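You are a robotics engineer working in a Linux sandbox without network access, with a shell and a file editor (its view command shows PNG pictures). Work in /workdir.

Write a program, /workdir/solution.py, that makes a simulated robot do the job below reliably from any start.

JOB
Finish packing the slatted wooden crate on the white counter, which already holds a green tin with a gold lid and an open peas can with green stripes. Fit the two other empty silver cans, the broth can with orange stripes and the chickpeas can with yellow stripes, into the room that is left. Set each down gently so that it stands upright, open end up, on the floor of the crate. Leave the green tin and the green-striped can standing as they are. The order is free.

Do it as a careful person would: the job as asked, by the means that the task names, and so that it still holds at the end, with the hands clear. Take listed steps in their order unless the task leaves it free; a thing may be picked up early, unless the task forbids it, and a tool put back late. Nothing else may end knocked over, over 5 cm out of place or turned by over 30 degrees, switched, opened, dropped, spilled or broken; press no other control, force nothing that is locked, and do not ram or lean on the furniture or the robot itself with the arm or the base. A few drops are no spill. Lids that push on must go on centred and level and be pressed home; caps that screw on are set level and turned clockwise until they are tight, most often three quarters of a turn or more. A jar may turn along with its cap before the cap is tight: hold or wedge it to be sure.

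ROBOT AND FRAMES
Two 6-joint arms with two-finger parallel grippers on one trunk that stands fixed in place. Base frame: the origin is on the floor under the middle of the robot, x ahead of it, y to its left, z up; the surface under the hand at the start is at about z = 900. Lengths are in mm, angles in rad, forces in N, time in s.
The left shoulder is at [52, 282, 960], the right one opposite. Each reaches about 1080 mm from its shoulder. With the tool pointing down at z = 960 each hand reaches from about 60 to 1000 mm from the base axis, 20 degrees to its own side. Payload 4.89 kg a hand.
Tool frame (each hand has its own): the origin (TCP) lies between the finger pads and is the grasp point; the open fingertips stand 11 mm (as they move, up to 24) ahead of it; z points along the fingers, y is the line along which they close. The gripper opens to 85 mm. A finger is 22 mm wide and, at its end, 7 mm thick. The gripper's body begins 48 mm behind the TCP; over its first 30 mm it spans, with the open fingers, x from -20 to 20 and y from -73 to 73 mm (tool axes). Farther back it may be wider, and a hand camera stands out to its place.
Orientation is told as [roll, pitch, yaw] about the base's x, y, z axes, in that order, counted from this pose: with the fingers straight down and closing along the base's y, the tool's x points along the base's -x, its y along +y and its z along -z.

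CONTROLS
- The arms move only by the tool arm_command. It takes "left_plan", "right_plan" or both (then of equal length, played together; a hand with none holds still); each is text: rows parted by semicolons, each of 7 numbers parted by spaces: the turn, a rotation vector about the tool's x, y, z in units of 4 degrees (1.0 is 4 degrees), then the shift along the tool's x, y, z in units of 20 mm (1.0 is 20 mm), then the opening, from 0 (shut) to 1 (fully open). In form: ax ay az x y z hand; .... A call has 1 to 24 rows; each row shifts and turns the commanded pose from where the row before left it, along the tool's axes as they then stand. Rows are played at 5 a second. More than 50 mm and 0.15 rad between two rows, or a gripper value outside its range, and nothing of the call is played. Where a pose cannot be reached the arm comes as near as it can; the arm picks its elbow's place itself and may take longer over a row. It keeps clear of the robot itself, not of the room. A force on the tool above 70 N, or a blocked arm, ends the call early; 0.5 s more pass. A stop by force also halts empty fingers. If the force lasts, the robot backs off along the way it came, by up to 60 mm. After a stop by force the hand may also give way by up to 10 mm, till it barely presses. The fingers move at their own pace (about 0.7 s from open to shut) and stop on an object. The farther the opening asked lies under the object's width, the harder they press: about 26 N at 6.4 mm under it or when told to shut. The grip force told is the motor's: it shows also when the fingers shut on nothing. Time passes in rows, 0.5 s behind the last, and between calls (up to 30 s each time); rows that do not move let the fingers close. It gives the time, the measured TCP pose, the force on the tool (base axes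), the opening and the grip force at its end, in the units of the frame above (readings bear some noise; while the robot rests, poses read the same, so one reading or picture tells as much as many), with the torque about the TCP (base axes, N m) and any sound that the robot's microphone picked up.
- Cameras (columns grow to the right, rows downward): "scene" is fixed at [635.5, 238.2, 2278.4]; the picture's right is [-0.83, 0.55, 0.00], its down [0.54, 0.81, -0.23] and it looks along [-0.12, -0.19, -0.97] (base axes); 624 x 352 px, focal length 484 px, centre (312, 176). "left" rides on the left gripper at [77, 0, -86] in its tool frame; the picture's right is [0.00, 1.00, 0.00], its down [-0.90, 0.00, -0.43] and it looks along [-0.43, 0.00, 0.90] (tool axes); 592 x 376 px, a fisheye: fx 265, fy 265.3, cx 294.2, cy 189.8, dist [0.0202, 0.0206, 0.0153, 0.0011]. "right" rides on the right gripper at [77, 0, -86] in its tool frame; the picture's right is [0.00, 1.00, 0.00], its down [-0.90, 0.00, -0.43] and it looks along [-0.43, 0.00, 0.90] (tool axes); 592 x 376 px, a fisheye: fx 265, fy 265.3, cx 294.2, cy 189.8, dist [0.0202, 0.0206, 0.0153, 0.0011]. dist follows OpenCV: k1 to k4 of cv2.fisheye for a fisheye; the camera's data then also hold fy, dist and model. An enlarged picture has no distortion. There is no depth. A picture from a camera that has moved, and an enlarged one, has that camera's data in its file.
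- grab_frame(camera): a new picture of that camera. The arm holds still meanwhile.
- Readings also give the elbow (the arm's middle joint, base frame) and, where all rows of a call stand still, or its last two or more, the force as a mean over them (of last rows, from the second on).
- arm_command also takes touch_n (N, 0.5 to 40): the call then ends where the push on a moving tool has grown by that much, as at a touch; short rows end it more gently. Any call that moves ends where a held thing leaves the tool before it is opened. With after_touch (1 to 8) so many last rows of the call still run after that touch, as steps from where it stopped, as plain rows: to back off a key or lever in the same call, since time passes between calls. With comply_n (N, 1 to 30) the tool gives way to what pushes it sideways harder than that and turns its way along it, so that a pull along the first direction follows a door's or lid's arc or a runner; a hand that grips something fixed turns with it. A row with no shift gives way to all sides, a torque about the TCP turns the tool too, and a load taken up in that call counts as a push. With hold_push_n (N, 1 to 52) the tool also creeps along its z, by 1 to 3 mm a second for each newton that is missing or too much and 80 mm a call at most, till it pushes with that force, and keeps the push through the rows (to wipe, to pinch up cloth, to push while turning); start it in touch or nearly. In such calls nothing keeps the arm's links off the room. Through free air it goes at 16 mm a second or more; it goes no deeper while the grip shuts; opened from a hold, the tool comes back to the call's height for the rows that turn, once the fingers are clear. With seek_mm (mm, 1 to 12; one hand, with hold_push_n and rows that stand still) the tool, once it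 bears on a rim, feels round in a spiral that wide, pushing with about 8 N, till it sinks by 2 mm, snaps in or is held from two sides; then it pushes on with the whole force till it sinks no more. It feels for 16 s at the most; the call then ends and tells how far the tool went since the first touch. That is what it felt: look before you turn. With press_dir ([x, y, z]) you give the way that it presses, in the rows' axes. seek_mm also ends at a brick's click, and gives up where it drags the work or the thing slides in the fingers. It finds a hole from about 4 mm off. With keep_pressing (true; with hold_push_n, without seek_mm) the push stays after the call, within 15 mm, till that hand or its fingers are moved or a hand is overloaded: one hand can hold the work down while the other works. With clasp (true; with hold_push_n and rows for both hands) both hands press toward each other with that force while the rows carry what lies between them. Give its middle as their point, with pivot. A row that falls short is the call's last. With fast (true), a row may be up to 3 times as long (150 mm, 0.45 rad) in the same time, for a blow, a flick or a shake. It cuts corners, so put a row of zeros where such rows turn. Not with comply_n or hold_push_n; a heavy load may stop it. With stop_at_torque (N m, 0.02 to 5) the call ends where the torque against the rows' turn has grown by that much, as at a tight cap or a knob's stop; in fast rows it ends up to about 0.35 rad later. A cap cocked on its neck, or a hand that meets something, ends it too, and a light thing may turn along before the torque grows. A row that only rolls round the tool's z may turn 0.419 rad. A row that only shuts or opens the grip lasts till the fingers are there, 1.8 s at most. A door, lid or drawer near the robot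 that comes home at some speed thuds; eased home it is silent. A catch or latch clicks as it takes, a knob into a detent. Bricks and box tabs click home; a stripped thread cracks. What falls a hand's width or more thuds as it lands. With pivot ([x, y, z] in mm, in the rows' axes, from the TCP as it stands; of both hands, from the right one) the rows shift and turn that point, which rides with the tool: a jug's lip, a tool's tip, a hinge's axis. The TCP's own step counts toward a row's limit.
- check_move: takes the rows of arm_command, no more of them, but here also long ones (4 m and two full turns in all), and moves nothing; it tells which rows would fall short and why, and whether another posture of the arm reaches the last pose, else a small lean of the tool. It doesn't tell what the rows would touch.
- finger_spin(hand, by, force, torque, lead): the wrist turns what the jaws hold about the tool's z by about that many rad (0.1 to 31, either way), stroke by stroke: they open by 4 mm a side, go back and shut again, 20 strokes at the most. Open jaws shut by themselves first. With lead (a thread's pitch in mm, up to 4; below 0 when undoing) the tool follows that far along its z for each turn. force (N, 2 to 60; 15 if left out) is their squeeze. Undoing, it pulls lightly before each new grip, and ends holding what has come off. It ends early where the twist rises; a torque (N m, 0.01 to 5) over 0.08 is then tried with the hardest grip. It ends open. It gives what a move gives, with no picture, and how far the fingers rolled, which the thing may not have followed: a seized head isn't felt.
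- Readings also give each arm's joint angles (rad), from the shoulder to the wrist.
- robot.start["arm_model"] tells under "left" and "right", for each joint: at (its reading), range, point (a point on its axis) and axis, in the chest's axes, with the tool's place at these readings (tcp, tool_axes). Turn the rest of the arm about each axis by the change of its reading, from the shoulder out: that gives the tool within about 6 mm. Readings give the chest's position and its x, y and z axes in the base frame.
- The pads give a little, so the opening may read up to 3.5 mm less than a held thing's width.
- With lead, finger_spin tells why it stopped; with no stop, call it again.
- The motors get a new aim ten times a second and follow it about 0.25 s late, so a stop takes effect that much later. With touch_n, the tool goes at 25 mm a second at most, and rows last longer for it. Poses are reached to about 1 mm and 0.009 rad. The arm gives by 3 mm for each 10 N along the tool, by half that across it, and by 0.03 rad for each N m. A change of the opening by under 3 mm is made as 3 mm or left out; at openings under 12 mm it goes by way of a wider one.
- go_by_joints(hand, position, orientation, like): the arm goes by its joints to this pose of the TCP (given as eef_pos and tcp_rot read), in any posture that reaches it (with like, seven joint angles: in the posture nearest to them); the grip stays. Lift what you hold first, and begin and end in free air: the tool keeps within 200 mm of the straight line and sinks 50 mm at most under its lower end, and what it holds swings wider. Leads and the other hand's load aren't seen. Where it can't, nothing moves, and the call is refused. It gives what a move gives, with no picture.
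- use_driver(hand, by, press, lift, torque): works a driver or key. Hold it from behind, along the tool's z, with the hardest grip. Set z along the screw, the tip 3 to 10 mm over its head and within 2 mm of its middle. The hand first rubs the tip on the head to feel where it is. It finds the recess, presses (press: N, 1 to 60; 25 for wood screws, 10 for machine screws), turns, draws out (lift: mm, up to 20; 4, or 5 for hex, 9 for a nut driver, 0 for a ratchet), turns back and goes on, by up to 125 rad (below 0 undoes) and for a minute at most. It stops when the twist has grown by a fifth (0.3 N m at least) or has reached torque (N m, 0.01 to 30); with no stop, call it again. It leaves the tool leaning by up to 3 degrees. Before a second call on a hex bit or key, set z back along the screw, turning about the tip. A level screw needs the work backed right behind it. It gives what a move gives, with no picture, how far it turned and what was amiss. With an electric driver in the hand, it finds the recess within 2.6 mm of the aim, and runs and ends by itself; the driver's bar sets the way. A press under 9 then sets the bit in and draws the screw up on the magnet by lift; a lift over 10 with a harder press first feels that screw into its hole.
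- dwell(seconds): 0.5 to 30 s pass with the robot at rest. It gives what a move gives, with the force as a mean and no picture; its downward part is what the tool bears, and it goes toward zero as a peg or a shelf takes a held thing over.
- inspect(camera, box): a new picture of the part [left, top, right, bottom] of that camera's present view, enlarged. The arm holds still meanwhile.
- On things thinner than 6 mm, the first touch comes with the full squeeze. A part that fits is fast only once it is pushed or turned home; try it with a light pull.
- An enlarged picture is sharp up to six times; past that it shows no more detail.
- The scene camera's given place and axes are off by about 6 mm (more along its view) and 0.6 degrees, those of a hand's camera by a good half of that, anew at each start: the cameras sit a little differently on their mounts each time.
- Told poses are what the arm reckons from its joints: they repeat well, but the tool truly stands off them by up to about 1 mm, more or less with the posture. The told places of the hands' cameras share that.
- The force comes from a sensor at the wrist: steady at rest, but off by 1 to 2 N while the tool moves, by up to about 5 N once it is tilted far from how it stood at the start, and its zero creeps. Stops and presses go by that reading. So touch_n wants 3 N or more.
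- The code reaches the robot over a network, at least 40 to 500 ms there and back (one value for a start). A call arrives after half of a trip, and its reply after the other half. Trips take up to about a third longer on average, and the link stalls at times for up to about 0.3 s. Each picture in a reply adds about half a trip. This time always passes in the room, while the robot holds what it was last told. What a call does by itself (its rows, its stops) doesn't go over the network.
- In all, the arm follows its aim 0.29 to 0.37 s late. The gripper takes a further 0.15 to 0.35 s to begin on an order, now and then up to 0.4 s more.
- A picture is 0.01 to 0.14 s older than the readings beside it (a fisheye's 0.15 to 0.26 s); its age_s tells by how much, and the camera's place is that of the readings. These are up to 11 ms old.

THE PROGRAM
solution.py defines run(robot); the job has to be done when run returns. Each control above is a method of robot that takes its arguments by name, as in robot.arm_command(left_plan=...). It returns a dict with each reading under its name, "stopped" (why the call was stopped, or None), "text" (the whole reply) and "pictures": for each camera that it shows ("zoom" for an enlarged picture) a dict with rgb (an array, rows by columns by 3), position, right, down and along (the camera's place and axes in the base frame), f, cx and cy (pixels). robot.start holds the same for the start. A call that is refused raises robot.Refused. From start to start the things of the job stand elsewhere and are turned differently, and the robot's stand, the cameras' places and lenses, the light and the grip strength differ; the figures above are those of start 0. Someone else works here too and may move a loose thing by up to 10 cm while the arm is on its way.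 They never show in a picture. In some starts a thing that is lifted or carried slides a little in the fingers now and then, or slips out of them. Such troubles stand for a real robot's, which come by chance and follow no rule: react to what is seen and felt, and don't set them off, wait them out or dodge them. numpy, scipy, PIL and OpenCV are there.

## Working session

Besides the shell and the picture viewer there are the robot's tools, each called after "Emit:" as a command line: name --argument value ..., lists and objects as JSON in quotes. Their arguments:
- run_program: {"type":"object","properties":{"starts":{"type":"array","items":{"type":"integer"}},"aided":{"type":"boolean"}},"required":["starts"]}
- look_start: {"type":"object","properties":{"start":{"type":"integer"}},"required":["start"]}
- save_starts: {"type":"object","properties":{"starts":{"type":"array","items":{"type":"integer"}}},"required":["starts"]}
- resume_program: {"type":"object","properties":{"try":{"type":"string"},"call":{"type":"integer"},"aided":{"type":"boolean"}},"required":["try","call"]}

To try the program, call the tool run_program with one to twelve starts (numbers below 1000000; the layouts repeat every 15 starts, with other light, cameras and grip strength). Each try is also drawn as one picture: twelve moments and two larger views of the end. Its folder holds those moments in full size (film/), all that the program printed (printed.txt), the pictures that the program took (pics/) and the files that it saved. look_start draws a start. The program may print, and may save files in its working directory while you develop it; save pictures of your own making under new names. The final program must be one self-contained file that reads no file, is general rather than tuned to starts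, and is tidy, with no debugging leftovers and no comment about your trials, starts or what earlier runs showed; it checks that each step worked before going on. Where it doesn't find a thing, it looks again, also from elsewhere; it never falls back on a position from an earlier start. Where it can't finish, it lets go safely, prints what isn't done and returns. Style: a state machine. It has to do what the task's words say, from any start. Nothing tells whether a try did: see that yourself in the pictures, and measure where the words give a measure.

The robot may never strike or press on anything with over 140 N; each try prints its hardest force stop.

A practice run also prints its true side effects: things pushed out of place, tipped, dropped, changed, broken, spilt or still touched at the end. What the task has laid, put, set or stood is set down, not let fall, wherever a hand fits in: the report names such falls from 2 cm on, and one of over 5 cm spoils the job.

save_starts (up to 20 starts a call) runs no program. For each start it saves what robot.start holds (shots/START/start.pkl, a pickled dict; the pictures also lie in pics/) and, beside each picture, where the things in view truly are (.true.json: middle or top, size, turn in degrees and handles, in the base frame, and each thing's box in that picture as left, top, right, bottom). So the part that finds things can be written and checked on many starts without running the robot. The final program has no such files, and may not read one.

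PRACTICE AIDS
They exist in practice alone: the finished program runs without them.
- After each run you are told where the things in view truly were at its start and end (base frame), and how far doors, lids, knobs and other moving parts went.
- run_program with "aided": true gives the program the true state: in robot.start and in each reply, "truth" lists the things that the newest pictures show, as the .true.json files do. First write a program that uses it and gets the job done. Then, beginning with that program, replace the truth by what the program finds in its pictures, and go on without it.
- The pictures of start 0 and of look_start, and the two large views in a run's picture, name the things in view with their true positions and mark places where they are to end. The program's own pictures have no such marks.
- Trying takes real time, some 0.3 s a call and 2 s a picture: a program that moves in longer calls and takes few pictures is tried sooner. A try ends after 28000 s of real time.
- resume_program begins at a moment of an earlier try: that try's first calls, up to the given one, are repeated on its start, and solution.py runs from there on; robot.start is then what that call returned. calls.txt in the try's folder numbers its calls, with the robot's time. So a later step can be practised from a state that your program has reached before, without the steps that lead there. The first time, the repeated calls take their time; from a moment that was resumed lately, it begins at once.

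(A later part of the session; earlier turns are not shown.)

```bash
cd /workdir && cat src/00_head.py src/20_plan.py
```

```text
"""Pack the two loose cans into the slatted crate.

The hand cameras survey the counter, a clearance model of the kitchen picks the hand, its lean
and the place in the crate, and a state machine moves one can at a time and checks every step.
Lengths are in mm and angles in rad, in the base frame. A hand's pose is (x, y, z, pitch, yaw).
"""
import enum
import itertools
from dataclasses import dataclass, field, replace

import cv2
import numpy as np
from scipy import ndimage, sparse, spatial
from scipy.sparse import csgraph
from scipy.spatial.transform import Rotation

# The things of the job.
COUNTER_Z = 900.0
CAN_RADIUS, CAN_HEIGHT = 37.0, 110.0
RIM_RADIUS = 35.5
TIN_RADIUS, TIN_HEIGHT = 48.0, 117.0
CRATE_OUTER = np.array([180.0, 110.0])   # half length, half width
CRATE_INNER = np.array([165.0, 102.0])
CRATE_FLOOR_Z, CRATE_SLAT_Z, CRATE_TOP_Z = COUNTER_Z + np.array([12, 134, 140])
CANS_IN_ALL = 3

# The kitchen's fixtures as boxes (low corner, high corner). x and y count from the counter's
# front left corner, which is measured anew in every run.
COUNTER = ((0, -2500, 0), (630, 0, COUNTER_Z))
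CABINET = ((305, -2500, COUNTER_Z + 455), (700, 500, 2300))
CABINET_KNOBS = ((275, -2500, COUNTER_Z + 620), (700, 500, 2300))
GRINDER = ((295, -175, 0), (460, -40, COUNTER_Z + 200))
BACK_WALL = ((620, -2500, 0), (800, 500, 2300))
SINK = ((110, -2000, 0), (495, -1160, COUNTER_Z))

UP = np.array([0.0, 0.0, 1.0])


def unit(angle):
    """The level direction(s) at this angle from x, as (..., 2)."""
    return np.stack([np.cos(angle), np.sin(angle)], -1)


def wrap(angle):
    return (angle + np.pi) % (2 * np.pi) - np.pi


@dataclass
class Frame:
    """A place and heading on the counter."""
    origin: np.ndarray
    angle: float

    @property
    def axes(self):
        return unit(self.angle + np.array([0, np.pi / 2]))

    def local(self, xy):
        return (xy - self.origin) @ self.axes.T

    def base(self, xy):
        return self.origin + np.asarray(xy) @ self.axes


@dataclass
class Can:
    """A can's middle, and its axis toward the open end."""
    centre: np.ndarray
    axis: np.ndarray = field(default_factory=UP.copy)

    @classmethod
    def standing(cls, xy, floor):
        return cls(np.array([*xy, floor + CAN_HEIGHT / 2]))

    @classmethod
    def lying(cls, xy, floor, heading):
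        return cls(np.array([*xy, floor + CAN_RADIUS]), np.array([*unit(heading), 0]))

    @property
    def upright(self):
        return self.axis[2] > 0.9

    @property
    def mouth(self):
        return self.centre + self.axis * CAN_HEIGHT / 2


@dataclass
class Scene:
    """What is known of the counter."""
    counter: Frame
    crate: Frame = None
    tin: np.ndarray = None
    cans: list = field(default_factory=list)

    def in_crate(self, xy, margin=0.0):
        return np.all(abs(self.crate.local(xy)) < CRATE_OUTER + margin, -1)

    def over(self, fixture, xy, margin=0.0):
        local, (low, high) = self.counter.local(xy), np.array(fixture)[:, :2]
        return np.all((local > low - margin) & (local < high + margin), -1)

    def on_worktop(self, xy, margin=0.0):
        """Whether places lie on the open counter, by this margin."""
        return (self.over(COUNTER, xy, -margin) & ~self.over(GRINDER, xy, margin)
                & ~self.over(SINK, xy, margin) & ~self.in_crate(xy, margin))

    def is_packed(self, can):
        return can.upright and self.in_crate(can.centre[:2])

    @property
    def loose(self):
        return [can for can in self.cans if not self.is_packed(can)]

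    @property
    def packed(self):
        return [can for can in self.cans if self.is_packed(can)]

    def without(self, can):
        return replace(self, cans=[other for other in self.cans if other is not can])


# ---------------------------------------------------------------------------------------------
# Reach and clearance
# ---------------------------------------------------------------------------------------------

def mirrored(spheres):
    return np.unique([(x * sx, y * sy, z, r) for x, y, z, r in spheres
                      for sx in (-1, 1) for sy in (-1, 1)], axis=0)


# The open hand as spheres (x, y, z, radius) in the tool frame: fingers, body and wrist, camera.
HAND_SPHERES = np.vstack([
    mirrored([(7, 46, 10, 4.5), (7, 46, -4, 5), (6, 52, -22, 8), (9, 64, -40, 11), (9, 64, -58, 11),
              (9, 40, -59, 11), (9, 14, -59, 11), (0, 55, -85, 20)]),
    [(0, 0, -z, r) for z, r in ((112, 42), (145, 43), (175, 45), (205, 45), (235, 46), (265, 47))],
    [(82, 0, -97, 32), (50, 0, -118, 20)]])
WRIST_LENGTH = 242.0       # from the TCP back to the axis of the fifth joint
GRIPPER_DOWN = np.diag([-1.0, 1.0, -1.0])
ROOMY = 25.0               # more clearance than this is of no further use
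TIGHT = 5.0                # less than this is not used
SLIDE_ALLOWANCE = 15.0     # how far a can may slide down in the fingers unnoticed
ACROSS = 230.0             # how far a hand goes over to the other one's side
ROUTE_STEP = 22.0


def tool_axes(poses):
    """The tool's axes (as columns) at these poses."""
    angles = np.reshape(poses, (-1, 5))[:, 3:]
    axes = Rotation.from_euler('yz', angles).as_matrix() @ GRIPPER_DOWN
    return axes.reshape(np.shape(poses)[:-1] + (3, 3))


def raised(poses, height):
    return poses + np.multiply.outer(height, [0, 0, 1, 0, 0])


def between(a, b, step, turn):
    """Poses on the straight way from a to b, without a, no farther apart than asked."""
    count = max(np.linalg.norm((b - a)[:3]) / step, np.linalg.norm((b - a)[3:]) / turn, 1)
    return np.linspace(a, b, int(np.ceil(count)) + 1)[1:]


class Linkage:
    """An arm's dimensions, and where its links lie when the elbow is up."""

    def __init__(self, model, chest):
        point, axis = np.array(model['point']), np.array(model['axis'])
        self.shoulder = point[0] + chest
        self.offset = (np.array(model['tcp']) - point[0]) @ axis[1]
        self.upper = np.linalg.norm(np.cross(point[3] - point[1], axis[1]))
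        self.fore = np.linalg.norm(np.cross(point[4] - point[3], axis[1]))
        self.link = np.linalg.norm(np.cross(point[6] - point[5], axis[6]))
        self.roll_limit = model['range'][6][1] - 0.2

    def solve(self, poses):
        """Which poses are comfortably reached, and spheres along the wrist and the forearm."""
        axes = tool_axes(poses)
        wrist = poses[:, :3] - WRIST_LENGTH * axes[..., 2]
        x, y = (wrist - self.shoulder)[:, :2].T
        heading = np.arctan2(y, x) - np.arcsin(np.clip(self.offset / np.hypot(x, y), -1, 1))
        side = np.column_stack([unit(heading + np.pi / 2), 0 * heading])
        link = np.cross(axes[..., 2], side)
        squareness = np.linalg.norm(link, axis=1)
        link /= squareness[:, None] + 1e-9
        bend = wrist - self.link * link
        forearm_end = bend - self.offset * side
        reach = forearm_end - self.shoulder
        length = np.linalg.norm(reach, axis=1, keepdims=True)
        along = (self.upper ** 2 - self.fore ** 2 + length ** 2) / (2 * length)
        across = np.sqrt(np.maximum(self.upper ** 2 - along ** 2, 0))
        elbow = self.shoulder + (along * reach + across * np.cross(reach, side)) / length
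        roll = np.arctan2((link * -axes[..., 1]).sum(1), (link * -axes[..., 0]).sum(1))
        plain_roll = poses[:, 4] - heading
        roll = plain_roll + wrap(roll - plain_roll)
        reached = ((length[:, 0] < self.upper + self.fore - 20) & (length[:, 0] > 250)
                   & (squareness > 0.4) & (abs(roll) < self.roll_limit)
                   & (poses[:, 1] * np.sign(self.shoulder[1]) > -ACROSS))
        links = [(wrist + bend) / 2, bend, (bend + forearm_end) / 2, forearm_end,
                 (3 * forearm_end + elbow) / 4, (forearm_end + elbow) / 2]
        return reached, np.stack(links, 1)


def box_distance(local, z, low, high):
    """From points (x and y in the box's frame, and height) to the box; 0 inside it."""
    parts = (local[..., 0], local[..., 1], z)
    return np.sqrt(sum((part - np.clip(part, a, b)) ** 2 for part, a, b in zip(parts, low, high)))


def cylinder_distance(points, centre, axis, radius, height):
    offsets = points - centre
    along = offsets @ axis
    side = np.sqrt(abs(np.einsum('...i,...i', offsets, offsets) - along ** 2)) - radius
    return np.sqrt(np.maximum(side, 0) ** 2 + np.maximum(abs(along) - height / 2, 0) ** 2)


def obstacle_distance(scene, points):
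    """From points to the nearest thing, the surfaces that things stand on apart."""
    local, z = scene.counter.local(points[..., :2]), points[..., 2]
    distances = [box_distance(local, z, *box) for box in (CABINET, CABINET_KNOBS, GRINDER, BACK_WALL)]
    if scene.crate is not None:
        local = scene.crate.local(points[..., :2])
        block = box_distance(local, z, (*-CRATE_OUTER, 0), (*CRATE_OUTER, CRATE_TOP_Z))
        inward = np.minimum(CRATE_INNER[0] - abs(local[..., 0]), CRATE_INNER[1] - abs(local[..., 1]))
        distances.append(np.sqrt(block ** 2 + np.maximum(inward, 0) ** 2))
    if scene.tin is not None:
        tin = np.array([*scene.tin, CRATE_FLOOR_Z + TIN_HEIGHT / 2])
        distances.append(cylinder_distance(points, tin, UP, TIN_RADIUS, TIN_HEIGHT))
    distances += [cylinder_distance(points, can.centre, can.axis, CAN_RADIUS, CAN_HEIGHT)
                  for can in scene.cans]
    return np.min(distances, 0)


def can_spheres(can, slack=0.0):
    """A can as spheres; slack lengthens it at its closed end, in case it slides."""
    end = CAN_HEIGHT / 2 - 10
    rims = [(*(can.centre + height * can.axis + (CAN_RADIUS - 9) * out), 10)
            for height in (end, -end - slack) for out in ring(can.axis, 12)]
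    return np.array(rims + [(*(can.centre + height * can.axis), CAN_RADIUS) for height in (-18, 0, 18)])


def place_spheres(spheres, poses):
    """The centres of spheres that ride with the tool, at each pose."""
    return poses[:, None, :3] + spheres[:, :3] @ tool_axes(poses).transpose(0, 2, 1)


def clearance(scene, linkage, poses, load=None, slack=0.0):
    """The least gap between the arm (and its load) and the room at each pose; -inf if out of reach."""
    reached, links = linkage.solve(poses)
    gaps = np.full(len(poses), -np.inf)
    poses, links = poses[reached], links[reached]
    spheres = HAND_SPHERES if load is None else np.vstack([HAND_SPHERES, can_spheres(load, slack)])
    points = np.concatenate([links, place_spheres(spheres, poses)], 1)
    radii = np.concatenate([np.full(links.shape[1], 50.0), spheres[:, 3]])
    arm = links.shape[1] + len(HAND_SPHERES)
    to_things = obstacle_distance(scene, points) - radii
    to_counter = box_distance(scene.counter.local(points[:, :arm, :2]), points[:, :arm, 2], *COUNTER)
    to_counter -= radii[:arm]
    gaps[reached] = np.minimum(to_things.min(1), to_counter.min(1))
    return gaps


def leg_clearance(scene, linkage, a, b, load):
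    return clearance(scene, linkage, between(a, b, 10, 0.05), load, SLIDE_ALLOWANCE).min()


def cheapest_ways(scene, linkage, points, source, turn, load):
    """The cost of going from one of the points to each other one, and each way's last but one."""
    poses = np.column_stack([points, np.tile(turn, (len(points), 1))])
    gaps = clearance(scene, linkage, poses, load, SLIDE_ALLOWANCE)
    gaps[source] = max(gaps[source], TIGHT)
    pairs = spatial.cKDTree(points).query_pairs(1.75 * ROUTE_STEP, output_type='ndarray')
    a, b = pairs[(gaps[pairs] >= TIGHT).all(1)].T
    toll = (ROOMY / np.clip(gaps, TIGHT, ROOMY)) ** 2
    costs = (np.linalg.norm(points[a] - points[b], axis=1) + 1) * (toll[a] + toll[b]) / 2
    graph = sparse.csr_matrix((costs, (a, b)), (len(points), len(points)))
    return csgraph.dijkstra(graph, directed=False, indices=source, return_predecessors=True)


def straighten(scene, linkage, poses, load):
    """Leave out the poses of a way that can be cut short without losing room."""
    gaps = [leg_clearance(scene, linkage, a, b, load) for a, b in zip(poses, poses[1:])]
    kept = [0]
    while kept[-1] < len(gaps):
        here = kept[-1]
        kept.append(next(there for there in range(len(gaps), here, -1)
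                         if leg_clearance(scene, linkage, poses[here], poses[there], load)
                         >= min(*gaps[here:there], ROOMY) - 2))
    return poses[kept[1:]]


def find_route(scene, linkage, start, goal, load=None):
    """Poses to pass on a short and roomy way from start to goal, or None."""
    if leg_clearance(scene, linkage, start, goal, load) > ROOMY - 5:
        return goal[None]
    ends = np.array([start, goal])
    low, high = ends[:, :3].min(0) - (220, 110, 0), ends[:, :3].max(0) + (25, 110, 0)
    high[2] = max(high[2], CRATE_TOP_Z + CAN_HEIGHT + 30)
    low = start[:3] + np.ceil((low - start[:3]) / ROUTE_STEP) * ROUTE_STEP
    lattice = np.mgrid[tuple(slice(a, b, ROUTE_STEP) for a, b in zip(low, high))].reshape(3, -1).T
    points = np.vstack([ends[:, :3], lattice])
    depth = scene.counter.local(points[:, :2])[:, 0]
    points = points[depth > min(*depth[:2], CAN_RADIUS if load else -60) - 2]
    trees = [cheapest_ways(scene, linkage, points, k, ends[k, 3:], load) for k in range(2)]

    # The hand goes with its first turn to a place with room to turn, and on with its last turn.
    total = trees[0][0] + trees[1][0]
    meetings = np.argsort(total)[:np.isfinite(total).sum()]
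    best, least = None, np.inf
    for meeting in meetings[np.unique(np.geomspace(1, len(meetings) + 1, 80).astype(int))[:-1] - 1]:
        if total[meeting] >= least:
            break
        gap = leg_clearance(scene, linkage, *(np.append(points[meeting], end[3:]) for end in ends), load)
        cost = total[meeting] + 40 * max(ROOMY - gap, 0)
        if gap >= TIGHT and cost < least:
            best, least = meeting, cost
    if best is None:
        return None
    halves = [[], []]
    for half, end, (_, previous) in zip(halves, ends, trees):
        node = best
        while node >= 0:
            half.append(np.append(points[node], end[3:]))
            node = previous[node]
    return straighten(scene, linkage, np.array(halves[0][::-1] + halves[1]), load)


# ---------------------------------------------------------------------------------------------
# Choosing grips and places
# ---------------------------------------------------------------------------------------------

HOVER = 62.0               # the hand looks at a can from this far over the grip
OVER_RIM = 32.0            # a can's bottom passes this far over the crate
PLUMB = 22.0               # the last stretch down to the floor is always straight
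LEANS = (0.0, 0.25, 0.4, 0.5, 0.6)
SLANTS = (0.0, 0.6, 1.1, 1.6)   # of the way down, as shares of the hand's own lean
YAWS = np.radians(np.arange(-210, 211, 15))


@dataclass
class Drop:
    """A way down for a held can: the poses at the floor, just over it and over the crate."""
    place: np.ndarray
    floor: float
    way: np.ndarray
    load: Can
    gap: float


@dataclass
class Move:
    """One can's way from where it is to where it goes."""
    hand: object
    can: Can
    grip: np.ndarray
    drop: Drop
    gap: float
    merit: float


def grip_depth(lean):
    """How far below the rim the TCP can lie before the gripper's body nears the rim."""
    return min(32.0, (41 - CAN_RADIUS * abs(np.sin(lean))) / np.cos(lean))


def grip_pose(can, pitch, yaw):
    return np.array([*(can.mouth - grip_depth(pitch) * can.axis), pitch, yaw])


def in_tool(can, pose):
    """The can as seen from the tool at this pose."""
    axes = tool_axes(pose)
    return Can((can.centre - pose[:3]) @ axes, can.axis @ axes)


def in_base(load, pose):
    axes = tool_axes(pose)
    return Can(pose[:3] + axes @ load.centre, axes @ load.axis)


def way_clearance(scene, linkage, lows, highs, gaps, load=None):
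    """The gaps, lowered to the least one on each straight way from a low to a high pose."""
    gaps = gaps.copy()
    for share in (1.0, 0.0, 0.6, 0.3, 0.8, 0.45, 0.15):
        live = gaps > TIGHT
        poses = lows[live] + share * (highs[live] - lows[live])
        gaps[live] = np.minimum(gaps[live], clearance(scene, linkage, poses, load, SLIDE_ALLOWANCE))
    return gaps


def crate_places(scene):
    """Places where a can fits on the crate's floor."""
    xy = scene.crate.base(Grid((-116, -54), (117, 55), 13.5).xy.reshape(-1, 2))
    points = np.column_stack([xy, np.full(len(xy), CRATE_FLOOR_Z + CAN_RADIUS)])
    return xy[obstacle_distance(scene, points) > CAN_RADIUS + TIGHT]


def counter_places(scene, near):
    """Places on the counter near this one where a can stands free."""
    xy = Grid.around(near, 260, 40.0).xy.reshape(-1, 2)
    points = np.column_stack([xy, np.full(len(xy), COUNTER_Z + CAN_RADIUS)])
    return xy[scene.on_worktop(xy, 2 * CAN_RADIUS) & (obstacle_distance(scene, points) > 2 * CAN_RADIUS)]


def drop_options(scene, linkage, load, places, floor):
    """The ways to stand the held can at these places."""
    pitch = np.arctan2(load.axis[0], -load.axis[2])
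    place, yaw = (a.ravel() for a in np.meshgrid(np.arange(len(places)), YAWS))
    low = np.column_stack([places[place], np.full(len(yaw), floor + CAN_HEIGHT / 2),
                           np.full(len(yaw), pitch), yaw])
    low[:, :3] -= tool_axes(low) @ load.centre
    middle = raised(low, PLUMB)
    low_gaps = np.minimum(clearance(scene, linkage, low, load), ROOMY)
    rise = CRATE_TOP_Z + OVER_RIM - floor - PLUMB
    ways, gaps = np.stack([low, middle, middle], 1), np.full(len(low), -np.inf)
    for slant in SLANTS if abs(pitch) > 0.1 else SLANTS[:1]:
        high = raised(middle, rise)
        high[:, :2] += slant * rise * np.tan(pitch) * unit(yaw)
        open_gaps = np.where(gaps < low_gaps - 1, low_gaps, -np.inf)
        new_gaps = way_clearance(scene, linkage, middle, high, open_gaps, load)
        better = new_gaps > gaps + 1
        ways[better, 2], gaps[better] = high[better], new_gaps[better]
    return [Drop(places[place[k]], floor, ways[k], load, gaps[k]) for k in np.flatnonzero(gaps > TIGHT)]


def room_left(places, next_drops):
    """For a can at each of the places, the gap that it leaves for the best drop of the next can."""
    order = np.random.default_rng(0).permutation(len(next_drops))
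    next_drops = sorted((next_drops[k] for k in order), key=lambda drop: -drop.gap)[:700]
    bulks = []
    for drop in next_drops:
        spheres = np.vstack([HAND_SPHERES, can_spheres(drop.load)])
        poses = np.vstack([drop.way[:1], np.linspace(drop.way[1], drop.way[2], 5)[:4]])
        bulks.append((place_spheres(spheres, poses).reshape(-1, 3), np.tile(spheres[:, 3], len(poses))))
    points, radii = (np.array(part, np.float32) for part in zip(*bulks))
    left = {}
    for place in places:
        centre = Can.standing(place, CRATE_FLOOR_Z).centre
        apart = cylinder_distance(points, centre, UP, CAN_RADIUS, CAN_HEIGHT) - radii
        left[tuple(place)] = np.minimum(apart.min(1), [drop.gap for drop in next_drops]).max()
    return left


def rank_moves(scene, hand, can, pitch, drops):
    """For each turn of the hand that can take the can with this lean, the best of the drops."""
    grips = np.array([grip_pose(can, pitch, yaw) for yaw in YAWS])
    gaps = way_clearance(scene, hand.linkage, grips, raised(grips, HOVER), np.full(len(grips), ROOMY))
    drop_gaps, drop_yaws = np.array([(drop.gap, drop.way[0, 4]) for drop in drops]).T
    effort = 10 * abs(pitch) + np.linalg.norm(can.centre - hand.linkage.shoulder) / 70
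    moves = []
    for grip, gap in zip(grips[gaps > TIGHT], gaps[gaps > TIGHT]):
        least = np.minimum(gap, drop_gaps)
        merits = least + 0.3 * (gap + drop_gaps) - effort - 0.5 * abs(grip[4]) - abs(grip[4] - drop_yaws)
        best = np.argmax(merits)
        moves.append(Move(hand, can, grip, drops[best], least[best], merits[best]))
    return moves


def choose_move(scene, hands, can):
    """The roomiest hand, grip and place for packing a standing can, or None.

    The hand leans no farther than it must, and the place leaves room for a can that is to follow.
    """
    rest = scene.without(can)
    places, table, moves = crate_places(rest), {}, []
    for lean in LEANS:
        for hand, pitch in itertools.product(hands, {lean, -lean}):
            load = in_tool(can, grip_pose(can, pitch, 0))
            table[hand, pitch] = drop_options(rest, hand.linkage, load, places, CRATE_FLOOR_Z)
        every = sum(table.values(), [])
        left = room_left(places, every) if every and len(rest.packed) + 1 < CANS_IN_ALL else {}
        moves = []
        for (hand, pitch), drops in table.items():
            drops = [replace(drop, gap=min(drop.gap, left.get(tuple(drop.place), ROOMY))) for drop in drops]
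            moves += rank_moves(rest, hand, can, pitch, drops) if drops else []
        if any(move.gap > ROOMY - 5 for move in moves):
            break
    for move in sorted(moves, key=lambda move: -move.merit)[:12]:
        ends = raised(move.grip, HOVER), move.drop.way[-1]
        if move.gap > TIGHT and find_route(rest, move.hand.linkage, *ends, move.drop.load) is not None:
            return move
    return None


def choose_drop(scene, hand, place, floor, yaw):
    """The roomiest drop near this place and turn for the can as it sits in the hand, or None."""
    others = crate_places(scene) if floor == CRATE_FLOOR_Z else counter_places(scene, place)
    for places in (place[None], others):
        drops = drop_options(scene, hand.linkage, hand.load, places, floor)
        if drops:
            return max(drops, key=lambda drop: drop.gap - 0.1 * np.linalg.norm(drop.place - place)
                       - 6 * abs(drop.way[0, 4] - yaw))
    return None
```

```bash
cd /workdir && cat src/30_robot.py; cat dev/debug.py
```

```text
# ---------------------------------------------------------------------------------------------
# The hands
# ---------------------------------------------------------------------------------------------

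ROWS_PER_CALL = 20
FREE_STEP, CARRY_STEP, FEEL_STEP, CREEP_STEP = 40.0, 22.0, 5.0, 1.0   # mm a row
TURN_STEP = 0.13
TOUCH_FORCE = 4.0
HELD_OPENING = (66.0, 78.0)


class Hand:
    """One arm with its gripper and its camera."""

    def __init__(self, robot, side):
        self.robot, self.side = robot, side
        self.sign = 1 if side == 'left' else -1
        self.linkage = Linkage(robot.start['arm_model'][side], robot.start['chest position'])
        self.camera_offset = np.zeros(3)
        self.shut = False
        self.load = None
        self.read(robot.start, 0.0)

    def read(self, reply, near_yaw):
        position, angles = (reply[f'{self.side}_{key}'] for key in ('eef_pos', 'tcp_rot'))
        self.axes = Rotation.from_euler('xyz', angles).as_matrix() @ GRIPPER_DOWN
        self.pose = np.array([*position, angles[1], near_yaw + wrap(angles[2] - near_yaw)])
        self.opening = reply[f'{self.side}_opening']

    def play(self, rows, near_yaw, **options):
        """Play rows of turns and shifts; True if nothing stopped them."""
        plan = '; '.join(' '.join(f'{value:.4f}' for value in (*row, not self.shut)) for row in rows)
        try:
            reply = self.robot.arm_command(**{f'{self.side}_plan': plan}, **options)
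        except self.robot.Refused:
            return False
        self.read(reply, near_yaw)
        return not reply['stopped']

    def go(self, goal, step, **options):
        """Go straight to a pose; True if the hand got there without a stop."""
        way = between(self.pose, goal, step, TURN_STEP * min(step / CARRY_STEP, 1) ** 0.5)
        for poses in np.array_split(way, -(-len(way) // ROWS_PER_CALL)):
            axes = np.concatenate([[self.axes], tool_axes(poses)])
            turns = Rotation.from_matrix(axes[:-1].transpose(0, 2, 1) @ axes[1:]).as_rotvec()
            shifts = np.einsum('ni,nij->nj', np.diff([self.pose[:3], *poses[:, :3]], axis=0), axes[:-1])
            if not self.play(np.hstack([turns / np.radians(4), shifts / 20]), poses[-1, 4], **options):
                return False
        return self.is_at(goal)

    def feel(self, goal, step=FEEL_STEP):
        """Go slowly, and stop at a touch."""
        return self.go(goal, step, touch_n=TOUCH_FORCE)

    def is_at(self, pose):
        return np.all(abs(self.pose - pose) < (4, 4, 4, 0.03, 0.03))

    def travel(self, scene, goal):
        """Go round things to a pose; after a stop, go back to the last clear one."""
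        route = find_route(scene, self.linkage, self.pose, goal, self.load)
        for pose in () if route is None else route:
            clear = self.pose
            if not self.go(pose, CARRY_STEP if self.load else FREE_STEP):
                if self.holds or not self.shut:
                    self.go(clear, CARRY_STEP / 2)
                return False
        return route is not None

    def grip(self, shut):
        self.shut, self.load = shut, None
        self.play(np.zeros((1, 6)), self.pose[4])

    @property
    def holds(self):
        return self.shut and HELD_OPENING[0] < self.opening < HELD_OPENING[1]

    def look(self):
        picture = self.robot.grab_frame(camera=self.side)['pictures'][self.side]
        return View(picture, self.pose[:3], self.axes, self.shut).remount(self.camera_offset)

    def station(self, x, y, z, pitch):
        """A pose on this hand's own side."""
        return np.array([x, self.sign * y, z, pitch, 0.0])

    @property
    def park(self):
        return self.station(420, 470, 1300, -0.2)


# ---------------------------------------------------------------------------------------------
# The job
# ---------------------------------------------------------------------------------------------

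# Where a hand looks at the counter from, as (x, y to its own side, z, pitch): a set for each try.
LOOKOUTS = (((560, 380, 1300, -0.25), (560, 120, 1300, -0.15)),
            ((600, 480, 1220, -0.3), (580, 240, 1230, -0.1)),
            ((520, 300, 1200, -0.45), (600, 20, 1260, -0.35)))
MOST_SETBACKS = 12


class State(enum.Enum):
    ORIENT = enum.auto()
    SURVEY = enum.auto()
    PLAN = enum.auto()
    APPROACH = enum.auto()
    GRASP = enum.auto()
    CARRY = enum.auto()
    SET_DOWN = enum.auto()
    RELEASE = enum.auto()
    PUT_BACK = enum.auto()
    GIVE_UP = enum.auto()
    DONE = enum.auto()


class Job:
    """The state machine. Each state is the method of its name, and returns the next state."""

    def __init__(self, robot):
        self.robot = robot
        self.hands = [Hand(robot, 'left'), Hand(robot, 'right')]
        self.scene = None      # without the can that is being moved, once it is gripped
        self.move = None
        self.drop = None
        self.looks = 0         # looks in a row that did not find everything
        self.setbacks = 0

    def run(self):
        state = State.ORIENT
        while state is not State.DONE:
            state = getattr(self, state.name.lower())()

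    def setback(self, trouble, state):
        print(trouble)
        self.setbacks += 1
        return state if self.setbacks < MOST_SETBACKS else State.GIVE_UP

    def look_again(self, trouble, state):
        self.looks += 1
        return self.setback(trouble, state if self.looks <= len(LOOKOUTS) else State.GIVE_UP)

    def lookouts(self, hand):
        return [hand.station(*place) for place in LOOKOUTS[self.looks % len(LOOKOUTS)]]

    def crate_lookout(self, hand):
        """The most upright pose from which the hand can look into the crate."""
        poses = np.array([(*self.scene.crate.origin + (190 * pitch, 70 * hand.sign), 1190, pitch, 0)
                          for pitch in np.arange(0, -0.7, -0.1)])
        gaps = clearance(self.scene, hand.linkage, poses, hand.load)
        return poses[np.argmax(np.minimum(gaps, ROOMY - 5))]

    def tour(self, hand, stations):
        """Pictures from those of the stations that the hand gets to, and from where it parks."""
        return [hand.look() for pose in [*stations, hand.park] if hand.travel(self.scene, pose)]

    def orient(self):
        """Measure the cameras' mounts, and find the counter's corner and the crate."""
        views = []
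        for hand in self.hands:
            hand.go(hand.park, FREE_STEP)
        for hand in self.hands:
            own = []
            for pose in [*self.lookouts(hand), hand.park]:
                hand.go(pose, FREE_STEP)
                own.append(hand.look())
            hand.camera_offset = camera_offset(own)
            views += [view.remount(hand.camera_offset) for view in own]
        counter = find_counter(views)
        crate = counter and locate_crate(views, counter)
        if not crate:
            return self.look_again('The counter or the crate is not seen.', State.ORIENT)
        self.scene, self.looks = Scene(counter, crate), 0
        return State.SURVEY

    def survey(self):
        """Find the crate, the tin and all three cans."""
        views = []
        for hand in sorted(self.hands, key=lambda hand: hand.is_at(hand.park)):
            stations = self.lookouts(hand)[:2 if self.looks else 1]
            views += self.tour(hand, [self.crate_lookout(hand), *stations[::-1]])
        scene = read_scene(views, self.scene.counter)
        self.scene = scene or self.scene
        if not scene or len(scene.cans) < CANS_IN_ALL:
            return self.look_again('Not everything is seen.', State.SURVEY)
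        self.looks = 0
        return State.PLAN

    def plan(self):
        """Choose the next can, the hand and the place in the crate."""
        if not self.scene.loose:
            print('Both cans stand in the crate.')
            return State.DONE
        for can in self.scene.loose:
            self.move = choose_move(self.scene, self.hands, can)
            if self.move:
                return State.APPROACH
        return self.look_again('No safe way to pack a can is found.', State.SURVEY)

    def approach(self):
        """Bring the open hand over the can, and aim it by a close look."""
        move, hand = self.move, self.move.hand
        for other in self.hands:
            if other is not hand and not other.is_at(other.park):
                other.travel(self.scene, other.park)
        if not hand.travel(self.scene, raised(move.grip, HOVER)):
            return self.setback('The hand did not get to the can.', State.SURVEY)
        can = find_standing_can(hand.look(), move.can, 125)
        if can is None or any(np.linalg.norm(can.centre - other.centre) < CAN_RADIUS
                              for other in self.scene.without(move.can).cans):
            return self.setback('The can is no longer there.', State.SURVEY)
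        shift = can.centre - move.can.centre
        move.can.centre, move.grip = can.centre, move.grip + (*shift, 0, 0)
        if np.linalg.norm(shift) > 15:
            return self.setback('The can has been moved.', State.PLAN)
        return State.GRASP

    def grasp(self):
        """Lower the fingers round the can, shut them and lift it."""
        hand, grip = self.move.hand, self.move.grip
        hover, load = raised(grip, HOVER), in_tool(self.move.can, grip)
        seen = hand.go(hover, FEEL_STEP) and hand.feel(grip) and find_held_can(hand.look(), load)
        if seen and np.linalg.norm(seen.centre - load.centre) < 8:
            hand.grip(True)
            if hand.holds and hand.feel(hover) and hand.holds:
                hand.load = load
                self.scene, self.drop = self.scene.without(self.move.can), self.move.drop
                return State.CARRY
            if hand.holds:
                hand.feel(grip)
            hand.grip(False)
        hand.feel(hover)
        return self.setback('The can was not taken.', State.SURVEY)

    def check_load(self):
        """See where the can sits in the fingers now; gives how far it has slid."""
        hand = self.move.hand
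        load = find_held_can(hand.look(), hand.load) or hand.load
        slide, hand.load = np.linalg.norm(load.centre - hand.load.centre), load
        return slide

    def carry(self):
        """Take the can over its place."""
        hand = self.move.hand
        for _ in range(4):
            if self.check_load() < 4 and hand.is_at(self.drop.way[-1]):
                break
            self.drop = choose_drop(self.scene, hand, self.drop.place, self.drop.floor,
                                    self.drop.way[0, 4]) or self.drop
            arrived = hand.travel(self.scene, self.drop.way[-1])
            if not hand.holds:
                hand.grip(False)
                return self.setback('The can has slipped out of the fingers.', State.SURVEY)
            if not arrived:
                return self.setback('The can did not get over its place.', State.PUT_BACK)
        return State.SET_DOWN

    def set_down(self):
        """Lower the can until it touches, and see that what it touches is the floor."""
        hand = self.move.hand
        free = hand.feel(self.drop.way[1])
        for _ in range(4):
            if not hand.holds:
                return self.setback('The can has slipped out of the fingers.', State.RELEASE)
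            self.check_load()
            height = in_base(hand.load, hand.pose).centre[2] - CAN_HEIGHT / 2 - self.drop.floor
            if not free:
                break
            free = height < 6 or hand.feel(raised(hand.pose, 5 - height))
            free = free and hand.feel(raised(hand.pose, -14), CREEP_STEP)
        if not free and height < 6:
            return State.RELEASE
        self.withdraw()
        return self.setback('The can met something on its way down.', State.PUT_BACK)

    def withdraw(self):
        """Go up along the way that the hand came down."""
        hand, (_, middle, high) = self.move.hand, self.drop.way
        if hand.pose[2] < middle[2]:
            hand.feel(raised(hand.pose, middle[2] - hand.pose[2]))
        return hand.feel(high)

    def release(self):
        """Let go and draw the hand out."""
        self.move.hand.grip(False)
        if not self.withdraw():
            return self.setback('The hand touched something on its way up.', State.SURVEY)
        return State.SURVEY

    def put_back(self):
        """Stand the can on the counter again, to begin anew from a fresh survey."""
        hand = self.move.hand
        drop = choose_drop(self.scene, hand, self.move.can.centre[:2], COUNTER_Z, hand.pose[4])
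        if drop is None:
            return State.GIVE_UP
        self.drop = drop
        return State.CARRY

    def give_up(self):
        """Set down what is held, clear the hands away and tell what is left."""
        for hand in self.hands:
            if hand.holds:
                if self.put_back() is State.CARRY:
                    hand.travel(self.scene, self.drop.way[-1]) and hand.feel(self.drop.way[1])
                top = hand.pose
                hand.feel(raised(top, COUNTER_Z - top[2]))
                hand.grip(False)
                hand.feel(top)
            if self.scene:
                hand.travel(self.scene, hand.park)
        packed = len(self.scene.packed) if self.scene else 0
        print(f'Not done: {CANS_IN_ALL - max(packed, 1)} of the two cans not seen standing in the crate.')
        return State.DONE


def run(robot):
    Job(robot).run()


# ---- development harness
import pickle as _pickle, time as _time
np.set_printoptions(precision=2, suppress=True, linewidth=200)
_LOG = open('log.txt', 'w')
_REC = []
_CTX = dict(state=None, truth=None, t=0, job=None)
import builtins
def _log(*a): builtins.print(*a, file=_LOG, flush=True)
_print = builtins.print
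def print(*a):
    _print('[%d]' % _CTX['t'], *a); _log('PRINT', *a)
def _cans(truth):
    return [(t['centre'], t['tilt']) for t in truth or [] if t['name'] == 'empty can']
class _Proxy:
    def __init__(s, r): s.r = r; s.start = r.start; s.Refused = r.Refused; s.n = 0
    def __getattr__(s, name):
        def call(**k):
            d = getattr(s.r, name)(**k); s.n += 1
            if 't' in d: _CTX['t'] = d['t']
            if name == 'grab_frame': _CTX['truth'] = d.get('truth')
            if name == 'arm_command':
                side = 'left' if 'left_plan' in k else 'right'
                _log('  #%d' % s.n, 't', d['t'], side, k[side + '_plan'].count(';') + 1, 'rows', k.get('touch_n', ''), d[side + '_eef_pos'], d[side + '_tcp_rot'], 'op', d[side + '_opening'], 'f', d[side + '_force'], d['stopped'] or '', d.get('sound', ''))
                if d['stopped'] or 'sound' in d['text'] or 'heard' in d['text']: _log('     TEXT', d['text'][:300].replace('\n', ' '))
            return d
        return call
_look = Hand.look
def _look2(self):
    v = _look(self)
    _REC.append(dict(side=self.side, state=_CTX['state'], pic=v.picture, tcp=v.tcp, tool=v.tool, shut=self.shut, truth=_CTX['truth'], off=self.camera_offset, step=_CTX['step']))
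    _log('  look', len(_REC) - 1, self.side, _cans(_CTX['truth']), 'cam in tool', (v.picture['position'] - v.tcp) @ v.tool)
    return v
Hand.look = _look2
def _wrap(name):
    f = getattr(Job, name)
    def g(self):
        _CTX['state'] = name; _CTX['step'] = _CTX.get('step', 0) + 1; _log(name.upper()); t = _time.process_time(); r = f(self)
        sc = self.scene
        if name in ('orient', 'survey') and sc: _log('  scene', sc.counter, sc.crate, sc.tin, [(c.centre, c.axis) for c in sc.cans], [h.camera_offset for h in self.hands])
        if name == 'plan' and self.move and r is State.APPROACH:
            m = self.move; _log('  move', m.hand.side, m.grip, 'gap %.0f' % m.gap, 'drop', m.drop.place, m.drop.way.tolist() and m.drop.way[[0, 2]].ravel())
        if name in ('carry', 'set_down'): _log('  load', self.move.hand.load, self.drop.place, self.drop.gap)
        _log('  cpu %.1f' % (_time.process_time() - t))
        return r
    setattr(Job, name, g)
for _s in State:
    if _s is not State.DONE: _wrap(_s.name.lower())
_run = run
def run(robot):
    try: _run(_Proxy(robot))
    finally: _pickle.dump(_REC, open('rec.pkl', 'wb'))
```

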